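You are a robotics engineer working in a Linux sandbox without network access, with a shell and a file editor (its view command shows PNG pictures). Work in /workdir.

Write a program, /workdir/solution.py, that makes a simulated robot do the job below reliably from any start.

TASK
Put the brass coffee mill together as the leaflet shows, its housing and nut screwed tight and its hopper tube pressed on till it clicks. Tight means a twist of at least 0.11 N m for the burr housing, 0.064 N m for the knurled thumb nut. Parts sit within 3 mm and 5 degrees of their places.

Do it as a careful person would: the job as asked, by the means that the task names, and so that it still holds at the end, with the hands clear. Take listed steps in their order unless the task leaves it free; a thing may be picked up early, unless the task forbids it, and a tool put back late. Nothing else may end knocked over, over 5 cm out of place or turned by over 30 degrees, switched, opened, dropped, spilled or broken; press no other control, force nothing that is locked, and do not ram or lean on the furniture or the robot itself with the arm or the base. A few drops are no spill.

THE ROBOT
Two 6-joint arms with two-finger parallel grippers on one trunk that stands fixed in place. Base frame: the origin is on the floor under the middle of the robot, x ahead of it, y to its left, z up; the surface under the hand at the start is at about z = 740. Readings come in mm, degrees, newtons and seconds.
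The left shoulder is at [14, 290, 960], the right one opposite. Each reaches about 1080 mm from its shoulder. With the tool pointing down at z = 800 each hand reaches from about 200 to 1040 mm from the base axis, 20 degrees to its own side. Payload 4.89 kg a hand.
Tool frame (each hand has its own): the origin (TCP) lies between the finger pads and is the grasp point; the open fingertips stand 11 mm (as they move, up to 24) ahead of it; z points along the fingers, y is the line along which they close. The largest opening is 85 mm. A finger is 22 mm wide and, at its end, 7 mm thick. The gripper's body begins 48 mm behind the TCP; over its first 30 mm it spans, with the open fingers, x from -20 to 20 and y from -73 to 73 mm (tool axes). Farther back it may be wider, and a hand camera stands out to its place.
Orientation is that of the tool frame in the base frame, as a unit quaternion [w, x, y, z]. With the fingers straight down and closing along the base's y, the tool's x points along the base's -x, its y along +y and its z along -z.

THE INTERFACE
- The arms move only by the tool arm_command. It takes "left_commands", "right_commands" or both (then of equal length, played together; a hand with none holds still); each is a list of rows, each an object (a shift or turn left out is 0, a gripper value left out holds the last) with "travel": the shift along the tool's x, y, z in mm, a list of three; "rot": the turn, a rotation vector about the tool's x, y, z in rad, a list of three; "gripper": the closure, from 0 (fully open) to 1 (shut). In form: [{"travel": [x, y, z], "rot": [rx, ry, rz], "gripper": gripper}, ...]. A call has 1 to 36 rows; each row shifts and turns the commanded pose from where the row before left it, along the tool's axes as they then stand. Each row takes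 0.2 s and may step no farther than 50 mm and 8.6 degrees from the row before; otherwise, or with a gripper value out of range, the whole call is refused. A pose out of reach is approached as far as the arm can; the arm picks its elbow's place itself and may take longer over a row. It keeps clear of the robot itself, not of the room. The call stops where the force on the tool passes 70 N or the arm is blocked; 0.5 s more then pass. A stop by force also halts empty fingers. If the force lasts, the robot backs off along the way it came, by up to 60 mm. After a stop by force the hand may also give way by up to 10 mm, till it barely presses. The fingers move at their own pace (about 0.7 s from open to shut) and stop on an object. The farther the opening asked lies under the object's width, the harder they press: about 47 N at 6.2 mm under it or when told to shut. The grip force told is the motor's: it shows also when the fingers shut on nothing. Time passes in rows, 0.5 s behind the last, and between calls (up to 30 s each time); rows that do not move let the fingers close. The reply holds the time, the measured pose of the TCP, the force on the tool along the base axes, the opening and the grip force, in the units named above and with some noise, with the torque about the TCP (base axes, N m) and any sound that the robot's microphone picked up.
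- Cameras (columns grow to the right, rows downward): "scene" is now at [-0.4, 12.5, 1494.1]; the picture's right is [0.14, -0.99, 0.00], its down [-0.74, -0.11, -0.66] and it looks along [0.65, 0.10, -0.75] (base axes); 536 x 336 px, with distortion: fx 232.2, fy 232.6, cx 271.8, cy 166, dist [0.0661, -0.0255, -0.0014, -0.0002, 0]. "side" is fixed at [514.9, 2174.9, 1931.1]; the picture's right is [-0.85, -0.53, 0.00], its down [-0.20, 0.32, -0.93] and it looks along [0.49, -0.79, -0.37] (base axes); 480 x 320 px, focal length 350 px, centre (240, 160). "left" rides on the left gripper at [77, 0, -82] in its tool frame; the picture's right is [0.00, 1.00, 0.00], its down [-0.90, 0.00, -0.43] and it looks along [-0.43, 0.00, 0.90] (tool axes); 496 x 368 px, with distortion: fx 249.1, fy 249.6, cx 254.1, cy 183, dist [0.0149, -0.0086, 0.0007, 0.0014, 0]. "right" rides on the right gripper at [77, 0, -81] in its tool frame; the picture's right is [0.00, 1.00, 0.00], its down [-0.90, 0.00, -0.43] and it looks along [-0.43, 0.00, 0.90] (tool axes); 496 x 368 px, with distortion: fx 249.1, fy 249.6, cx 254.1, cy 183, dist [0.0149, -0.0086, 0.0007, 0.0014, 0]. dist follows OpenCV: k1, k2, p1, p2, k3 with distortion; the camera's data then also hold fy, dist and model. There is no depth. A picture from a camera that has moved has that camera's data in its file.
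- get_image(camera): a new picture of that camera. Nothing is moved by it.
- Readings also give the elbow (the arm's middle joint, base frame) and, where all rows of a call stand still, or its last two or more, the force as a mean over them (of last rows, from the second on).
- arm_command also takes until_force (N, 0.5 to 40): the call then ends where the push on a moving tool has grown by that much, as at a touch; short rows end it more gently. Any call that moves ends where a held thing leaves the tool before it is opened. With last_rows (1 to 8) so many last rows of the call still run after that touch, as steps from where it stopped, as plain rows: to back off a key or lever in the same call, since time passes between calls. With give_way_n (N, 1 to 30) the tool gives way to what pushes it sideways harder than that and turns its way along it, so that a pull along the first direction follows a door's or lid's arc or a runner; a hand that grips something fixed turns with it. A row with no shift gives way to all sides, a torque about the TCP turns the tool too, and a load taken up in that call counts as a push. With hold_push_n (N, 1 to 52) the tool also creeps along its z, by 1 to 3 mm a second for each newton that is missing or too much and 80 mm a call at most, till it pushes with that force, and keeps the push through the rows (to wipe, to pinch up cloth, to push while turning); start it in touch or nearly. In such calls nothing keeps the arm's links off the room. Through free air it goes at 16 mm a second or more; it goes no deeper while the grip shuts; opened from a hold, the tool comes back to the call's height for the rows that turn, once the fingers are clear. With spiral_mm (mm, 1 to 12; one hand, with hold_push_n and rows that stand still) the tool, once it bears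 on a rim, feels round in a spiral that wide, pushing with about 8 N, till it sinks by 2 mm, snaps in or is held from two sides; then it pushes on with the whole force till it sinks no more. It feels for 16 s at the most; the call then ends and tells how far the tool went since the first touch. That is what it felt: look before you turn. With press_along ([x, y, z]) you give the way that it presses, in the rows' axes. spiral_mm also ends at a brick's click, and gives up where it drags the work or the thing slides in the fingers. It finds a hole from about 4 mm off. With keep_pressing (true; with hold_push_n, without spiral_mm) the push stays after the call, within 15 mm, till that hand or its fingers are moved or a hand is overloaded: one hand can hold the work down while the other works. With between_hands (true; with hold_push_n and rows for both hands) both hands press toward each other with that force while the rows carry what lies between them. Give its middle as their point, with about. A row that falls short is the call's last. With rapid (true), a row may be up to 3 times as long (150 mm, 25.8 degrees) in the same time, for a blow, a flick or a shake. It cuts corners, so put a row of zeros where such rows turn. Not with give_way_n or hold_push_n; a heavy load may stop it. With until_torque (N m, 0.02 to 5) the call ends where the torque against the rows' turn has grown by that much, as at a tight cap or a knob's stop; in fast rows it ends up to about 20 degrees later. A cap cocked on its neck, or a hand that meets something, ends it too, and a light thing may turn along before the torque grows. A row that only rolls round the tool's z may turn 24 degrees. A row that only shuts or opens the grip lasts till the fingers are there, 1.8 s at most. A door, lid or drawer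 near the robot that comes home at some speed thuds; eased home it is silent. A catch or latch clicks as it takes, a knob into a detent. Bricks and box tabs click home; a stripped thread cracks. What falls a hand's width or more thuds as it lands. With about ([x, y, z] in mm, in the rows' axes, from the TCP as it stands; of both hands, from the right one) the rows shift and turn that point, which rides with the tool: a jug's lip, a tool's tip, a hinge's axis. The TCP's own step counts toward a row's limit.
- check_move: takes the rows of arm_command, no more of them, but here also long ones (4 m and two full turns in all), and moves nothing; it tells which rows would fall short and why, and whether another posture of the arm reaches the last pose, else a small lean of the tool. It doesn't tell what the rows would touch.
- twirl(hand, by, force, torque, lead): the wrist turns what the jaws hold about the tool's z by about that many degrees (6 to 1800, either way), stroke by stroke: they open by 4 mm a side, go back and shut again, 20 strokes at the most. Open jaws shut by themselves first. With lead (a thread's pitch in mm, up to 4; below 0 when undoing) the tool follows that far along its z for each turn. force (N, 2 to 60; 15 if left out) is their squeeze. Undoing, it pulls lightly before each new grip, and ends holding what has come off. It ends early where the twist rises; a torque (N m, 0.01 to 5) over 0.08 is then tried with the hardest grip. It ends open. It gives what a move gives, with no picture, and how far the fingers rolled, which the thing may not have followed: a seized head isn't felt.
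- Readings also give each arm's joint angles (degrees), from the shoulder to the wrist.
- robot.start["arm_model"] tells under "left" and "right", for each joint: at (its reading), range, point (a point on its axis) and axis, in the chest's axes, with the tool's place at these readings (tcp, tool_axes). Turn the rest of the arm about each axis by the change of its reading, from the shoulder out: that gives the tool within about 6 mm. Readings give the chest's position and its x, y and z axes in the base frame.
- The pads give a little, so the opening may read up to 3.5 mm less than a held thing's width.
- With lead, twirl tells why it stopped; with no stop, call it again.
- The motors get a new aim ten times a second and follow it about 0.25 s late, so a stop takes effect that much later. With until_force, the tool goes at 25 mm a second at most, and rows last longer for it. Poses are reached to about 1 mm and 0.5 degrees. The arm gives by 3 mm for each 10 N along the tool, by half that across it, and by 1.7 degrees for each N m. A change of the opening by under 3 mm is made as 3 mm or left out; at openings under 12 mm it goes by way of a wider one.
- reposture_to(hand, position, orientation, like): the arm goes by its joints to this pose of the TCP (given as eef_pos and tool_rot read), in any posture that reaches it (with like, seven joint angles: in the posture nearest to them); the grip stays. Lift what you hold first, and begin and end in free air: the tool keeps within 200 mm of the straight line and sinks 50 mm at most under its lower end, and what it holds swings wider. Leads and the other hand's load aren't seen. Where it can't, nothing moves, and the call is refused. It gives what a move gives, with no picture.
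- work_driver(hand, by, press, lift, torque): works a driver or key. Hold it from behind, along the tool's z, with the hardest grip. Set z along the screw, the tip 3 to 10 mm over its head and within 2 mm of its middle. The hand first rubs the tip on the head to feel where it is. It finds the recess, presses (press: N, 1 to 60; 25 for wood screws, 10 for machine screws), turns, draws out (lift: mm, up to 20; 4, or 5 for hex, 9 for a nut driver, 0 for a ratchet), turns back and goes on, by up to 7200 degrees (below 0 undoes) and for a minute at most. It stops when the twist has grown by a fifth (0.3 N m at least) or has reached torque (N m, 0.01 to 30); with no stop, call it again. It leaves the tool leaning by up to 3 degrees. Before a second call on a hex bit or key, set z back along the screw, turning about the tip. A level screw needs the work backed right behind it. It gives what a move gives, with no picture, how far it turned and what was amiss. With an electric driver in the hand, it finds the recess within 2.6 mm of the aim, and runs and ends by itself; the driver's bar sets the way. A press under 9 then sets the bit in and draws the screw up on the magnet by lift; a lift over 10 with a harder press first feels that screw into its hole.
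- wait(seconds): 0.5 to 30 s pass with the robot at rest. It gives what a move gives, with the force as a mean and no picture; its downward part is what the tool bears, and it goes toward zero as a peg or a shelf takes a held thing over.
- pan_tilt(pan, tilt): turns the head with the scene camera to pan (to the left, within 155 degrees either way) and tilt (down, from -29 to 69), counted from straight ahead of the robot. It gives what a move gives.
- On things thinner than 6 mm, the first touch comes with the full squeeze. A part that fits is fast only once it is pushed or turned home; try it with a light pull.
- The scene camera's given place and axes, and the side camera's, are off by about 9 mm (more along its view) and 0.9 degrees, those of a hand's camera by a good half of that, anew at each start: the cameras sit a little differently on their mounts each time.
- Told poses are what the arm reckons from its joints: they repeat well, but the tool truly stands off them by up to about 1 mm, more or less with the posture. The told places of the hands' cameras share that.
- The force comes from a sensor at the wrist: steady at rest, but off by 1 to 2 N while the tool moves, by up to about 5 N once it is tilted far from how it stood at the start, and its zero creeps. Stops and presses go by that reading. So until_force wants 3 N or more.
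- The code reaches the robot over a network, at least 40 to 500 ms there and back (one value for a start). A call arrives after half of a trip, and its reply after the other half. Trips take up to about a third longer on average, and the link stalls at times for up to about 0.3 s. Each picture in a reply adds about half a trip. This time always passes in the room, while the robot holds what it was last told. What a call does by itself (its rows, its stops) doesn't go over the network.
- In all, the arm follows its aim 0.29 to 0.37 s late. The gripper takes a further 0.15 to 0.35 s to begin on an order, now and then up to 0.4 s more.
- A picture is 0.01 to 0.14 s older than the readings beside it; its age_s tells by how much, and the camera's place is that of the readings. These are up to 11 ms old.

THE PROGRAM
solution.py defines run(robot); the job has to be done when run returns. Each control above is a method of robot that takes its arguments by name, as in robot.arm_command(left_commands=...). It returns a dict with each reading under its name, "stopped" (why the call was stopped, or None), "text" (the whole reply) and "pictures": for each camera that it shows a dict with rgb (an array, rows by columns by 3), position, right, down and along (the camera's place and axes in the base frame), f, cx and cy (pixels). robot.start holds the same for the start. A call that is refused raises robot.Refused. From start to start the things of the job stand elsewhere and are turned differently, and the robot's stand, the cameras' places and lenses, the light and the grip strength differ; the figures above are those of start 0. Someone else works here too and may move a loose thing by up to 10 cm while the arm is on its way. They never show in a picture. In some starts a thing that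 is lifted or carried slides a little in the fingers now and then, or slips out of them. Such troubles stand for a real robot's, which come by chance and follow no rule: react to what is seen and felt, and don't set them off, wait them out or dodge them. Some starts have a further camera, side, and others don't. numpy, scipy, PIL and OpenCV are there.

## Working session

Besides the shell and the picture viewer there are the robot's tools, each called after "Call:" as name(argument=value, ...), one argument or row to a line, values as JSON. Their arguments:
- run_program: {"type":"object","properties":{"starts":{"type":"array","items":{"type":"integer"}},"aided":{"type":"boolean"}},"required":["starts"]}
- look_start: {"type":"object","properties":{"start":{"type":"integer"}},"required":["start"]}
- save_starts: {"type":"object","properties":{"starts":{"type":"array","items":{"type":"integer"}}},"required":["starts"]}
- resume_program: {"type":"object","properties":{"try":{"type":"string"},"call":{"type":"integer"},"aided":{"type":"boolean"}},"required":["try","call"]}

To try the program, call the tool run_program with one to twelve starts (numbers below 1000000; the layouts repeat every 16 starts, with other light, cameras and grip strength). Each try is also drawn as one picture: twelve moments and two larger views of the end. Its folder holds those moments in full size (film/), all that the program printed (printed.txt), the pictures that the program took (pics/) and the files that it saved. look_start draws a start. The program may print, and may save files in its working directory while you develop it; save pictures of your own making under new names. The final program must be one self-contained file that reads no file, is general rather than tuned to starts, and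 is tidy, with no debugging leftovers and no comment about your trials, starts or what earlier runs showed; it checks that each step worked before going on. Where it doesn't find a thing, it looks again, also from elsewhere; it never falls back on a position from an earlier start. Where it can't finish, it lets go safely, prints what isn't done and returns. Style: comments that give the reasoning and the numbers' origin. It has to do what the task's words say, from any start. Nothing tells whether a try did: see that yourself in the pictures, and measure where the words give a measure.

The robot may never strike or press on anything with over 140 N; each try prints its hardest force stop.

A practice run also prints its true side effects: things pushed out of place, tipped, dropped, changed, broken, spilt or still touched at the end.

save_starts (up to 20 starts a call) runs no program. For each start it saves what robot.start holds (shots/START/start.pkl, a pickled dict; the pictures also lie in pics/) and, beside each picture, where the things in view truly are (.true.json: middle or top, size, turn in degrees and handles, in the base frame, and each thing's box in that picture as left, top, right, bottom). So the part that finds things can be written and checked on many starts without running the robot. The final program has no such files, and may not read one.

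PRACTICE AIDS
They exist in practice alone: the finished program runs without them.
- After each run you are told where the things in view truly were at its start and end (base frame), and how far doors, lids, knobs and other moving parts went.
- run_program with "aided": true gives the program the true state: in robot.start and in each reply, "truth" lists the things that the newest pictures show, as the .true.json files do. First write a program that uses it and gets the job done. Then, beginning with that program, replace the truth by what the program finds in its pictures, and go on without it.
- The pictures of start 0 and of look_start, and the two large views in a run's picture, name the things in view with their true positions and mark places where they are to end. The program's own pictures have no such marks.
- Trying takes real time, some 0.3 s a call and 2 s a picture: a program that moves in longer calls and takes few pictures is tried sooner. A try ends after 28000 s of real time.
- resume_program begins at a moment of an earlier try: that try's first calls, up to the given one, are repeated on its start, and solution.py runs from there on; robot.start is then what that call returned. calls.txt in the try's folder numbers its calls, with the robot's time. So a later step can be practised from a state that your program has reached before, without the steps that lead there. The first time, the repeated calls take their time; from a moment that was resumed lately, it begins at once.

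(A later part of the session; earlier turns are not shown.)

Call:
resume_program(
  try="runs/007_start8",
  call=8,
  aided=true,
)

```text
start 8: the program ran to its end; ended at 77 s after 26 calls; force stops 0; side effects: gmill cup is still touched; gmill housing is still touched; picture: runs/020_start8/film.png
truly, at the start (base frame, mm): mill cup middle [627.0, 138.0, 762.0], turned -147.0 degrees; burr spindle middle [659.0, -31.0, 813.0], turned -117.0 degrees; ring burr middle [528.0, -56.0, 752.0], turned 120.0 degrees; domed lid middle [750.0, 133.0, 750.0], turned 141.0 degrees; mill crank middle [732.0, -210.0, 756.0], turned -124.0 degrees; burr housing middle [704.0, 406.0, 756.0], turned 176.0 degrees; hopper tube middle [601.0, 359.0, 765.0], turned -160.0 degrees; knurled thumb nut middle [821.0, 202.0, 746.0], turned 157.0 degrees; spindle block middle [659.0, -31.0, 749.0], turned -117.0 degrees
truly, at the end (base frame, mm): mill cup middle [629.0, 138.0, 762.0], turned 155.0 degrees; burr spindle middle [659.0, -31.0, 813.0], turned -117.0 degrees; ring burr middle [528.0, -56.0, 752.0], turned 120.0 degrees; domed lid middle [750.0, 133.0, 750.0], turned 141.0 degrees; mill crank middle [732.0, -210.0, 756.0], turned -124.0 degrees; burr housing middle [629.0, 138.0, 793.0], turned -105.0 degrees; hopper tube middle [601.0, 359.0, 765.0], turned -160.0 degrees; knurled thumb nut middle [821.0, 202.0, 746.0], turned 157.0 degrees; spindle block middle [659.0, -31.0, 749.0], turned -117.0 degrees; leaflet middle [971.0, 97.0, 873.0], turned -82.0 degrees
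push 20.5 [627.4, 138.0, 813.0] [-2.4, 1.5, 4.3] 0.01 50.8 -104.0 -147.0 [780.0, 813.0] 
push 22.0 [627.4, 138.0, 813.0] [-3.5, 2.2, 8.9] 0.0 50.8 -104.0 -147.0 [780.0, 813.0] 
push 23.5 [627.4, 138.0, 813.0] [-5.3, 2.6, 15.7] 0.02 50.8 -104.0 -147.0 [780.0, 813.0] 
push 25.0 [627.5, 138.0, 812.9] [-6.5, 3.2, 20.2] 0.03 50.8 -104.0 -147.0 [780.0, 813.0] 
turn 27.5 [627.6, 137.9, 811.5] [-5.8, 2.9, 19.7] 0.05 50.8 -164.0 -147.0 [780.0, 813.0] 
turn 30.0 [627.9, 137.5, 810.6] [-6.2, 0.1, 20.1] 0.04 50.8 136.0 -147.0 [779.0, 812.0] 
turn 32.5 [627.6, 137.3, 810.0] [-4.9, -0.7, 17.8] 0.05 50.8 75.0 -147.0 [779.0, 812.0] 
turn 35.0 [627.3, 137.6, 809.1] [-4.8, -0.6, 18.3] 0.05 50.8 15.0 -147.0 [779.0, 812.0] 
relax 36.1 [627.2, 138.9, 809.6] [-0.4, 0.1, -2.9] 0.02 50.8 15.0 -147.0 [779.0, 812.0] 
regrip 42.8 [627.4, 138.2, 810.7] [-0.8, 1.3, -0.2] 0.02 50.8 15.0 -148.0 [779.0, 812.0] 
push 44.9 [627.7, 138.3, 810.1] [-6.6, 2.7, 21.2] -0.02 50.8 15.0 -148.0 [779.0, 812.0] 
turn 47.4 [627.2, 138.4, 808.7] [-5.4, 2.6, 19.7] 0.03 50.8 -44.0 -148.0 [778.0, 811.0] 
turn 49.9 [627.9, 138.7, 807.5] [-5.7, 5.1, 17.7] 0.01 50.8 -104.0 -148.0 [778.0, 811.0] 
turn 52.4 [628.3, 138.7, 807.0] [-1.4, 2.7, 17.5] 0.05 50.8 -163.0 -148.0 [778.0, 811.0] 
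turn 54.9 [628.2, 138.6, 806.5] [-1.3, 1.8, 16.7] 0.03 50.8 137.0 -148.0 [777.0, 810.0] 
relax 56.8 [628.3, 137.5, 808.3] [-0.3, 0.9, -0.6] 0.01 50.8 137.0 -148.0 [779.0, 812.0] 
regrip 64.3 [627.4, 138.0, 808.6] [-0.3, 0.3, -0.2] 0.02 50.5 137.0 -147.0 [777.0, 810.0] 
push 66.4 [627.4, 137.9, 806.7] [-5.3, 2.7, 18.1] 0.03 50.0 134.0 -147.0 [777.0, 810.0] 
turn 68.9 [627.3, 138.0, 806.4] [-4.7, 3.0, 19.9] 0.03 50.0 74.0 -147.0 [777.0, 810.0] 
turn 71.4 [627.7, 138.3, 806.0] [-5.3, 3.0, 20.0] 0.04 50.0 14.0 -147.0 [777.0, 810.0] 
turn 73.9 [628.1, 138.0, 805.6] [-3.4, 2.1, 20.2] 0.09 50.0 -45.0 -149.0 [776.0, 809.0] 
turn 76.4 [629.5, 137.9, 805.4] [-0.1, 0.2, 20.5] 0.2 50.0 -105.0 155.0 [776.0, 809.0]
```

```bash
cd /workdir; R=$(ls -d runs/* | tail -1); cut -c1-190 $R/printed.txt | head -8
```

```text
push 20.5 [627.4, 138.0, 813.0] [-2.4, 1.5, 4.3] 0.01 50.8 -104.0 -147.0 [780.0, 813.0] 
push 22.0 [627.4, 138.0, 813.0] [-3.5, 2.2, 8.9] 0.0 50.8 -104.0 -147.0 [780.0, 813.0] 
push 23.5 [627.4, 138.0, 813.0] [-5.3, 2.6, 15.7] 0.02 50.8 -104.0 -147.0 [780.0, 813.0] 
push 25.0 [627.5, 138.0, 812.9] [-6.5, 3.2, 20.2] 0.03 50.8 -104.0 -147.0 [780.0, 813.0] 
turn 27.5 [627.6, 137.9, 811.5] [-5.8, 2.9, 19.7] 0.05 50.8 -164.0 -147.0 [780.0, 813.0] 
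turn 30.0 [627.9, 137.5, 810.6] [-6.2, 0.1, 20.1] 0.04 50.8 136.0 -147.0 [779.0, 812.0] 
turn 32.5 [627.6, 137.3, 810.0] [-4.9, -0.7, 17.8] 0.05 50.8 75.0 -147.0 [779.0, 812.0] 
turn 35.0 [627.3, 137.6, 809.1] [-4.8, -0.6, 18.3] 0.05 50.8 15.0 -147.0 [779.0, 812.0] 
```

```bash
cd /workdir; ls; ls dev runs; cat dev/lib0.py; cat dev/kin.py
```

```text
dev
pics
runs
shots
solution.py
start0
 (correction: in 011/012 the fingertips were level with ring bottom and so could hit the housing rim; grip ring higher.) Ring seated z 797..821. Spindle can rest leaning 3deg (run 012).
Tube truth yaw = direction of its TOP (key band) end. Replays (resume) are not exactly identical.
Tube: grasp lying with ori(yaw toward bottom end, +30), upright at pitch -60 (camera on top sees spider). Put hub over (leaning) tip, down till bottom ~824, centre, down; resistance from bottom 804; r['heard']=='snap' at ~25 N; seated 803..878 (run 014). Lying tube's truth yaw is unreliable.
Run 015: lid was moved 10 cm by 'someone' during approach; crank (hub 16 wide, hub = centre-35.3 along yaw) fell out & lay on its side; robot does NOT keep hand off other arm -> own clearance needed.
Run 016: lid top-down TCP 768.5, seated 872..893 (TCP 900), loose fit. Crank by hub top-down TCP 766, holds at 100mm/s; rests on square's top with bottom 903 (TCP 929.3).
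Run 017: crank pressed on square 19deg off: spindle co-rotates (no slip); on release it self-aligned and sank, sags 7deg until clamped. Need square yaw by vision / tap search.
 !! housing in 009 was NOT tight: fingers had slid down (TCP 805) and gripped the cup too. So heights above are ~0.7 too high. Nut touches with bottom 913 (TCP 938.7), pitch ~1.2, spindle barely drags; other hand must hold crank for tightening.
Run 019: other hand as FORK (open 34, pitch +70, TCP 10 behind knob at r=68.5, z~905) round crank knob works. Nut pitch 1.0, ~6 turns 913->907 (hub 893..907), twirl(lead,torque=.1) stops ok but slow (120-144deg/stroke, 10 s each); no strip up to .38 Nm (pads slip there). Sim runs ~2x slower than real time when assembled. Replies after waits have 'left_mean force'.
dev:
crop.py
e1.py
e2.py
e3.py
e4.py
e5.py
kin.py
lib0.py
mont.py

runs:
002_start5
003_start12
004_start12
005_start8
006_start8
007_start8
008_start8
009_start8
010_start8
011_start8
012_start8
013_start8
014_start8
015_start8
016_start8
017_start8
018_start8
019_start8
020_start8
import numpy as np, cv2, pickle, time
from scipy.spatial.transform import Rotation as Rot

DOWN = np.array([[-1.,0,0],[0,1,0],[0,0,-1]])
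def Rz(d): return Rot.from_euler('z', d, degrees=True).as_matrix()
def Ry(d): return Rot.from_euler('y', d, degrees=True).as_matrix()
def Rx(d): return Rot.from_euler('x', d, degrees=True).as_matrix()
def q2R(q): return Rot.from_quat([q[1],q[2],q[3],q[0]]).as_matrix()
def R2q(R):
    q = Rot.from_matrix(R).as_quat(); return [float(q[3]),float(q[0]),float(q[1]),float(q[2])]
def ori(yaw=0, pitch=0):
    """fingers down, then tipped forward by pitch, then turned by yaw"""
    return Rz(yaw) @ Ry(-pitch) @ DOWN

class Bot:
    def __init__(s, robot):
        s.r = robot; s.last = robot.start; s.n = 0; s.truth = {}
        s.note(robot.start)
    def note(s, r):
        if 'left_eef_pos' in r: s.last = r
        for t in r.get('truth', []) or []:
            s.truth[t['name']] = t
        return r
    def pos(s, h): return np.array(s.last[h+'_eef_pos'], float)
    def R(s, h): return q2R(s.last[h+'_tool_rot'])
    def rows(s, h, p, R=None, step=45., astep=8., nmin=1, p0=None, R0=None):
        p0 = s.pos(h) if p0 is None else p0; R0 = s.R(h) if R0 is None else R0
        R = R0 if R is None else R
        rv = Rot.from_matrix(R0.T @ R).as_rotvec(); d = np.asarray(p, float) - p0
        n = int(max(nmin, np.ceil(np.linalg.norm(d)/step), np.ceil(np.degrees(np.linalg.norm(rv))/astep)))
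        out = []
        for i in range(n):
            Ri = R0 @ Rot.from_rotvec(rv*i/n).as_matrix()
            out.append({'travel': (Ri.T @ d / n).tolist(), 'rot': (rv/n).tolist()})
        return out
    def cmd(s, h, rows, **kw):
        for i in range(0, len(rows), 36):
            r = s.note(s.r.arm_command(**{h+'_commands': rows[i:i+36]}, **kw))
            if r['stopped'] or r.get('heard'):
                if 'as was asked' not in (r['stopped'] or ''): print('   !!', r['stopped'], r.get('heard'))
                if r['stopped']: break
        return r
    def go(s, h, p, R=None, g=None, step=45., astep=8., nmin=1, **kw):
        rows = s.rows(h, p, R, step, astep, nmin)
        if g is not None: rows[0]['gripper'] = g
        return s.cmd(h, rows, **kw)
    def grip(s, h, g): return s.cmd(h, [{'gripper': g}])
    def snap(s, cam, name=None):
        r = s.r.get_image(camera=cam); s.note(r)
        p = r['pictures'][cam]
        if name:
            cv2.imwrite(name+'.png', p['rgb'][..., ::-1])
            pickle.dump({'pic': dict(p), 'cam': cam, 'read': {k: v for k, v in s.last.items() if k != 'pictures'}, 'truth': dict(s.truth)}, open(name+'.pkl', 'wb'))
        return p
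    def show(s, h, tag=''):
        r = s.last
        print(tag, 't', r['t'], h, r[h+'_eef_pos'], 'F', r[h+'_wrist_force'], 'T', r[h+'_torque'], 'w', r[h+'_grip_width'], 'gf', r[h+'_gripper_force'], 'stop', (r['stopped'] or '')[:110], {k: v for k, v in r.items() if 'sound' in k or 'hear' in k} or '')
def G(w): return 1 - w/85.2
def tr(b, *names):
    for n in names:
        for k, t in b.truth.items():
            if n in k and 'block' not in k and 'espresso' not in k: print('    ', k, t['centre'], 'yaw', t['yaw'], 'tilt', t['tilt'], t['foot_top_z'], {a: c for a, c in t.items() if a not in ('name','centre','size','yaw','tilt','foot_top_z','box')} or '')
def C(b, n): return np.array([t['centre'] for k, t in b.truth.items() if n in k and 'block' not in k and 'espresso' not in k][0])
def extra(b):
    for l in b.last['text'].split('\n'):
        if not l.startswith(('t:', 'left', 'right', 'chest', 'head')): print('   >>', l[:300])
SIDE = {'left': 1, 'right': -1}
def ik(hand, p, R):
    s = SIDE[hand]; z = R[:, 2]
    W = np.asarray(p, float) - 242*z - np.array([60., s*420, 960])
    d = np.hypot(W[0], W[1])
    if d < 150: return None
    psi = np.arctan2(W[1], W[0]) + s*np.arcsin(134/d)
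    e = np.array([np.cos(psi), np.sin(psi), 0]); n = np.array([-np.sin(psi), np.cos(psi), 0])
    q6 = np.arccos(np.clip(-s*z@n, -1, 1))
    a = np.cross(z, n); a /= np.linalg.norm(a) + 1e-9
    beta = np.arctan2(a[2], a@e)
    V = W - 100*a; rho, h = V@e, V[2]
    c = (rho*rho + h*h - 425**2 - 392**2)/(2*425*392)
    if abs(c) > 1: return None
    q4 = np.arccos(c); q2 = np.arctan2(rho, h) - np.arctan2(392*np.sin(q4), 425 + 392*np.cos(q4))
    q7 = np.arctan2(np.cross(-a, R[:, 0]) @ (-s*z), -a @ R[:, 0])
    return np.degrees([-s*psi, q2, q4, q2 + q4 + beta, q6, q7])
```

View /workdir/start0/pics/000_scene.png

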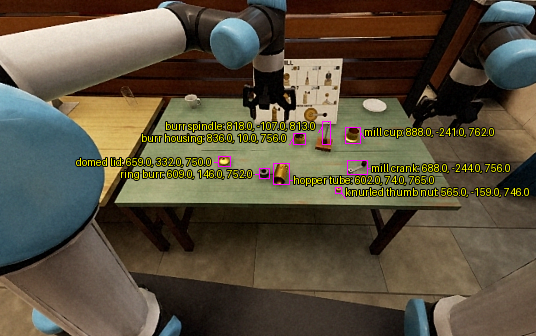

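```bash
cd /workdir; ls shots/0 shots/0/pics; python3 -c "
import json,glob,pickle
for s in range(16):
    T={}
    for f in glob.glob(f'shots/{s}/pics/*.true.json'):
        d=json.load(open(f))
        for t in (d if isinstance(d,list) else d.get('things',d.get('truth'))):
            T[t['name']]=t
    st=pickle.load(open(f'shots/{s}/start.pkl','rb'))
    print(s,'L',st['left_eef_pos'],'R',st['right_eef_pos'],list(st['pictures']))
    print('   ',' | '.join(f\"{k.split()[-1][:6]} {int(t['centre'][0])},{int(t['centre'][1])}\"+(f\" y{int(t['yaw'])}\" if any(w in k for w in ('tube','crank','leaf','block')) else '') for k,t in sorted(T.items())))
"
```

```text
shots/0:
pics
start.pkl

shots/0/pics:
000_left.json
000_left.png
000_left.true.json
000_right.json
000_right.png
000_right.true.json
000_scene.json
000_scene.png
000_scene.true.json
000_side.json
000_side.png
000_side.true.json
0 L [550.0, 106.9, 1087.6] R [588.1, -367.6, 1055.8] ['scene', 'right', 'left', 'side']
    housin 836,10 | spindl 818,-107 | lid 659,332 | tube 602,74 y-7 | nut 565,-159 | crank 688,-244 y-55 | cup 888,-241 | burr 609,146
1 L [614.5, 381.6, 1064.6] R [678.2, -259.2, 1006.7] ['scene', 'right', 'left', 'side']
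    housin 843,-50 | spindl 807,-154 | lid 762,68 | tube 690,222 y138 | nut 891,104 | crank 789,-306 y-71 | cup 830,261 | burr 672,-62 | block 807,-154 y-70
2 L [559.8, 196.9, 1071.8] R [661.1, -264.5, 1021.3] ['scene', 'right', 'left', 'side']
    housin 715,203 | spindl 684,-5 | lid 613,450 | tube 848,181 y-15 | nut 721,67 | crank 810,-89 y-20 | cup 852,-196 | burr 588,124 | block 684,-5 y-101
3 L [596.4, 280.9, 1065.6] R [595.3, -253.6, 1071.6] ['scene', 'right', 'left', 'side']
    housin 682,1 | spindl 957,9 | lid 686,90 | tube 903,228 y134 | nut 924,125 | crank 905,-259 y-167 | cup 815,-75 | burr 838,46
4 L [542.0, 144.0, 994.2] R [517.3, -214.1, 1081.4] ['scene', 'right', 'left', 'side']
    housin 710,23 | spindl 817,-201 | lid 631,-68 | tube 512,-10 y88 | nut 707,-238 | crank 565,-391 y-112 | cup 816,189 | burr 610,-179 | block 817,-200 y-126
5 L [607.5, 287.5, 985.1] R [569.0, -191.5, 986.9] ['scene', 'right', 'left', 'side']
    housin 727,165 | spindl 669,46 | lid 589,231 | tube 764,345 y-15 | nut 533,43 | leafle 1003,160 y-87 | crank 800,261 y-23 | cup 625,-144 | burr 816,193 | block 668,46 y-59
6 L [584.0, 180.0, 1004.3] R [696.2, -311.4, 992.0] ['scene', 'right', 'left', 'side']
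    housin 853,143 | spindl 918,-119 | lid 756,215 | tube 653,32 y80 | nut 948,56 | crank 804,-228 y19 | cup 779,4 | burr 817,-99 | block 918,-119 y-96
7 L [607.7, 300.4, 1032.2] R [669.5, -275.7, 1026.2] ['scene', 'right', 'left', 'side']
    housin 586,277 | spindl 664,-55 | lid 582,126 | tube 682,130 y50 | nut 743,-33 | crank 507,-76 y161 | cup 810,150 | burr 707,-240 | block 664,-55 y-80
8 L [546.3, 315.5, 1042.7] R [550.2, -107.3, 1068.6] ['scene', 'right', 'left', 'side']
    housin 704,406 | spindl 659,-31 | lid 750,133 | tube 601,359 y-160 | nut 821,202 | crank 732,-210 y-124 | cup 627,138 | burr 528,-56 | block 659,-31 y-117
9 L [513.4, 478.0, 1043.4] R [474.2, 20.7, 1085.3] ['scene', 'right', 'left', 'side']
    housin 679,542 | spindl 729,134 | lid 516,318 | tube 671,406 y81 | nut 553,155 | crank 775,243 y17 | cup 643,276 | burr 634,140 | block 729,135 y-100
10 L [648.0, 404.0, 1072.0] R [549.9, -109.0, 1090.6] ['scene', 'right', 'left', 'side']
    housin 899,139 | spindl 664,-49 | lid 868,236 | tube 668,249 y-70 | nut 630,96 | crank 563,-153 y-53 | cup 704,115 | burr 798,106 | block 664,-49 y-74
11 L [659.5, 443.3, 1004.9] R [580.9, -122.3, 1088.7] ['scene', 'right', 'left', 'side']
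    housin 832,169 | spindl 855,-143 | lid 886,54 | tube 683,-20 y114 | nut 788,30 | crank 639,-152 y-52 | cup 722,293 | burr 790,-52 | block 855,-143 y-61
12 L [593.9, 245.2, 1072.6] R [642.2, -179.0, 1051.8] ['scene', 'right', 'left', 'side']
    housin 710,296 | spindl 756,-66 | lid 612,-44 | tube 783,127 y17 | nut 736,-366 | crank 831,-205 y-165 | cup 674,195 | burr 563,-187 | block 756,-66 y-123
13 L [530.6, 181.2, 1091.7] R [640.6, -256.9, 1057.7] ['scene', 'right', 'left', 'side']
    housin 761,-34 | spindl 810,-191 | lid 572,148 | tube 611,34 y-131 | nut 838,-267 | crank 538,-406 y-103 | cup 797,163 | burr 599,-56 | block 810,-191 y-73
14 L [624.9, 264.6, 1056.3] R [541.5, -250.8, 1074.1] ['scene', 'right', 'left', 'side']
    housin 705,304 | spindl 925,21 | lid 872,388 | tube 913,185 y-66 | nut 964,113 | crank 921,-212 y65 | cup 780,32 | burr 693,-92
15 L [640.8, 437.4, 1069.9] R [560.1, -31.1, 1078.6] ['scene', 'right', 'left', 'side']
    housin 848,334 | spindl 830,30 | lid 775,509 | tube 689,371 y23 | nut 950,-169 | crank 600,219 y56 | cup 802,173 | burr 650,14 | block 830,30 y-103
```

```bash
cd /workdir; cat dev/mont.py dev/crop.py; ls runs/003_start12 runs/004_start12 runs/006_start8; python3 dev/mont.py /tmp/m.png 4 1 r:shots/{0,1,2,3,4,5}/pics/000_{left,right}.png 2>&1 | tail -1
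```

```text
import sys, cv2, numpy as np
out, cols, sc = sys.argv[1], int(sys.argv[2]), float(sys.argv[3])
ims = []
for f in sys.argv[4:]:
    rot = f.startswith('r:')
    if rot: f = f[2:]
    im = cv2.imread(f)
    if im is None: print('missing', f); continue
    if rot: im = im[::-1, ::-1].copy()
    im = cv2.resize(im, None, fx=sc, fy=sc, interpolation=cv2.INTER_CUBIC)
    cv2.putText(im, f.split('/')[-1][:-4], (4, 16), 0, .55, (0, 255, 255), 1, cv2.LINE_AA)
    ims.append(im)
H = max(i.shape[0] for i in ims); W = max(i.shape[1] for i in ims)
rows = -(-len(ims)//cols)
M = np.zeros((rows*H, cols*W, 3), np.uint8)
for k, im in enumerate(ims): M[k//cols*H:k//cols*H+im.shape[0], k%cols*W:k%cols*W+im.shape[1]] = im
cv2.imwrite(out, M)
# crop.py out cols scale x0 y0 x1 y1 files...   (pictures are turned upright)
import sys, cv2, numpy as np
out, cols, sc = sys.argv[1], int(sys.argv[2]), float(sys.argv[3]); x0, y0, x1, y1 = map(int, sys.argv[4:8])
ims = []
for f in sys.argv[8:]:
    im = cv2.imread(f)
    if im is None: print('missing', f); continue
    im = im[y0:y1, x0:x1][::-1, ::-1].copy()
    im = (255*(im/255.)**0.8).astype(np.uint8)
    im = cv2.resize(im, None, fx=sc, fy=sc, interpolation=cv2.INTER_CUBIC)
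    cv2.putText(im, f.split('/')[-1][:-4], (4, 16), 0, .55, (0, 255, 255), 1, cv2.LINE_AA)
    ims.append(im)
H = max(i.shape[0] for i in ims); W = max(i.shape[1] for i in ims)
rows = -(-len(ims)//cols)
M = np.zeros((rows*H, cols*W, 3), np.uint8)
for k, im in enumerate(ims): M[k//cols*H:k//cols*H+im.shape[0], k%cols*W:k%cols*W+im.shape[1]] = im
cv2.imwrite(out, M)
runs/003_start12:
burr0.pkl
burr0.png
burr1.pkl
burr1.png
calls.txt
crank0.pkl
crank0.png
crank1.pkl
crank1.png
cup0.pkl
cup0.png
cup1.pkl
cup1.png
film.png
housing0.pkl
housing0.png
housing1.pkl
housing1.png
lid0.pkl
lid0.png
lid1.pkl
lid1.png
nut0.pkl
nut0.png
nut1.pkl
nut1.png
printed.txt
solution.py
spindle0.pkl
spindle0.png
spindle1.pkl
spindle1.png
spindle2.pkl
spindle2.png
tube0.pkl
tube0.png
tube1.pkl
tube1.png
tube2.pkl
tube2.png

runs/004_start12:
calls.txt
crank0.pkl
crank0.png
crank1.pkl
crank1.png
film.png
grip0.pkl
grip0.png
grip1.pkl
grip1.png
grip2.pkl
grip2.png
nut0.pkl
nut0.png
nut1.pkl
nut1.png
printed.txt
shut.pkl
shut.png
solution.py
spindle0.pkl
spindle0.png

runs/006_start8:
calls.txt
cup_held.pkl
cup_held.png
cup_side.pkl
cup_side.png
cup_under.pkl
cup_under.png
film.png
housing_held.pkl
housing_held.png
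housing_side.pkl
housing_side.png
housing_under.pkl
housing_under.png
lid_held.pkl
lid_held.png
lid_side.pkl
lid_side.png
lid_under.pkl
lid_under.png
nut_held.pkl
nut_held.png
nut_side.pkl
nut_side.png
nut_under.pkl
nut_under.png
printed.txt
solution.py
```

```bash
cd /workdir; python3 dev/mont.py /tmp/m.png 4 1 $(for s in 0 1 2 3 4 5; do echo r:shots/$s/pics/000_left.png r:shots/$s/pics/000_right.png; done); python3 dev/mont.py /tmp/m2.png 4 1 $(for n in housing0 housing1 burr0 burr1 lid0 lid1 cup0 cup1 tube0 tube1 tube2 spindle0; do echo r:runs/003_start12/$n.png; done)
```

```text
(no output)
```

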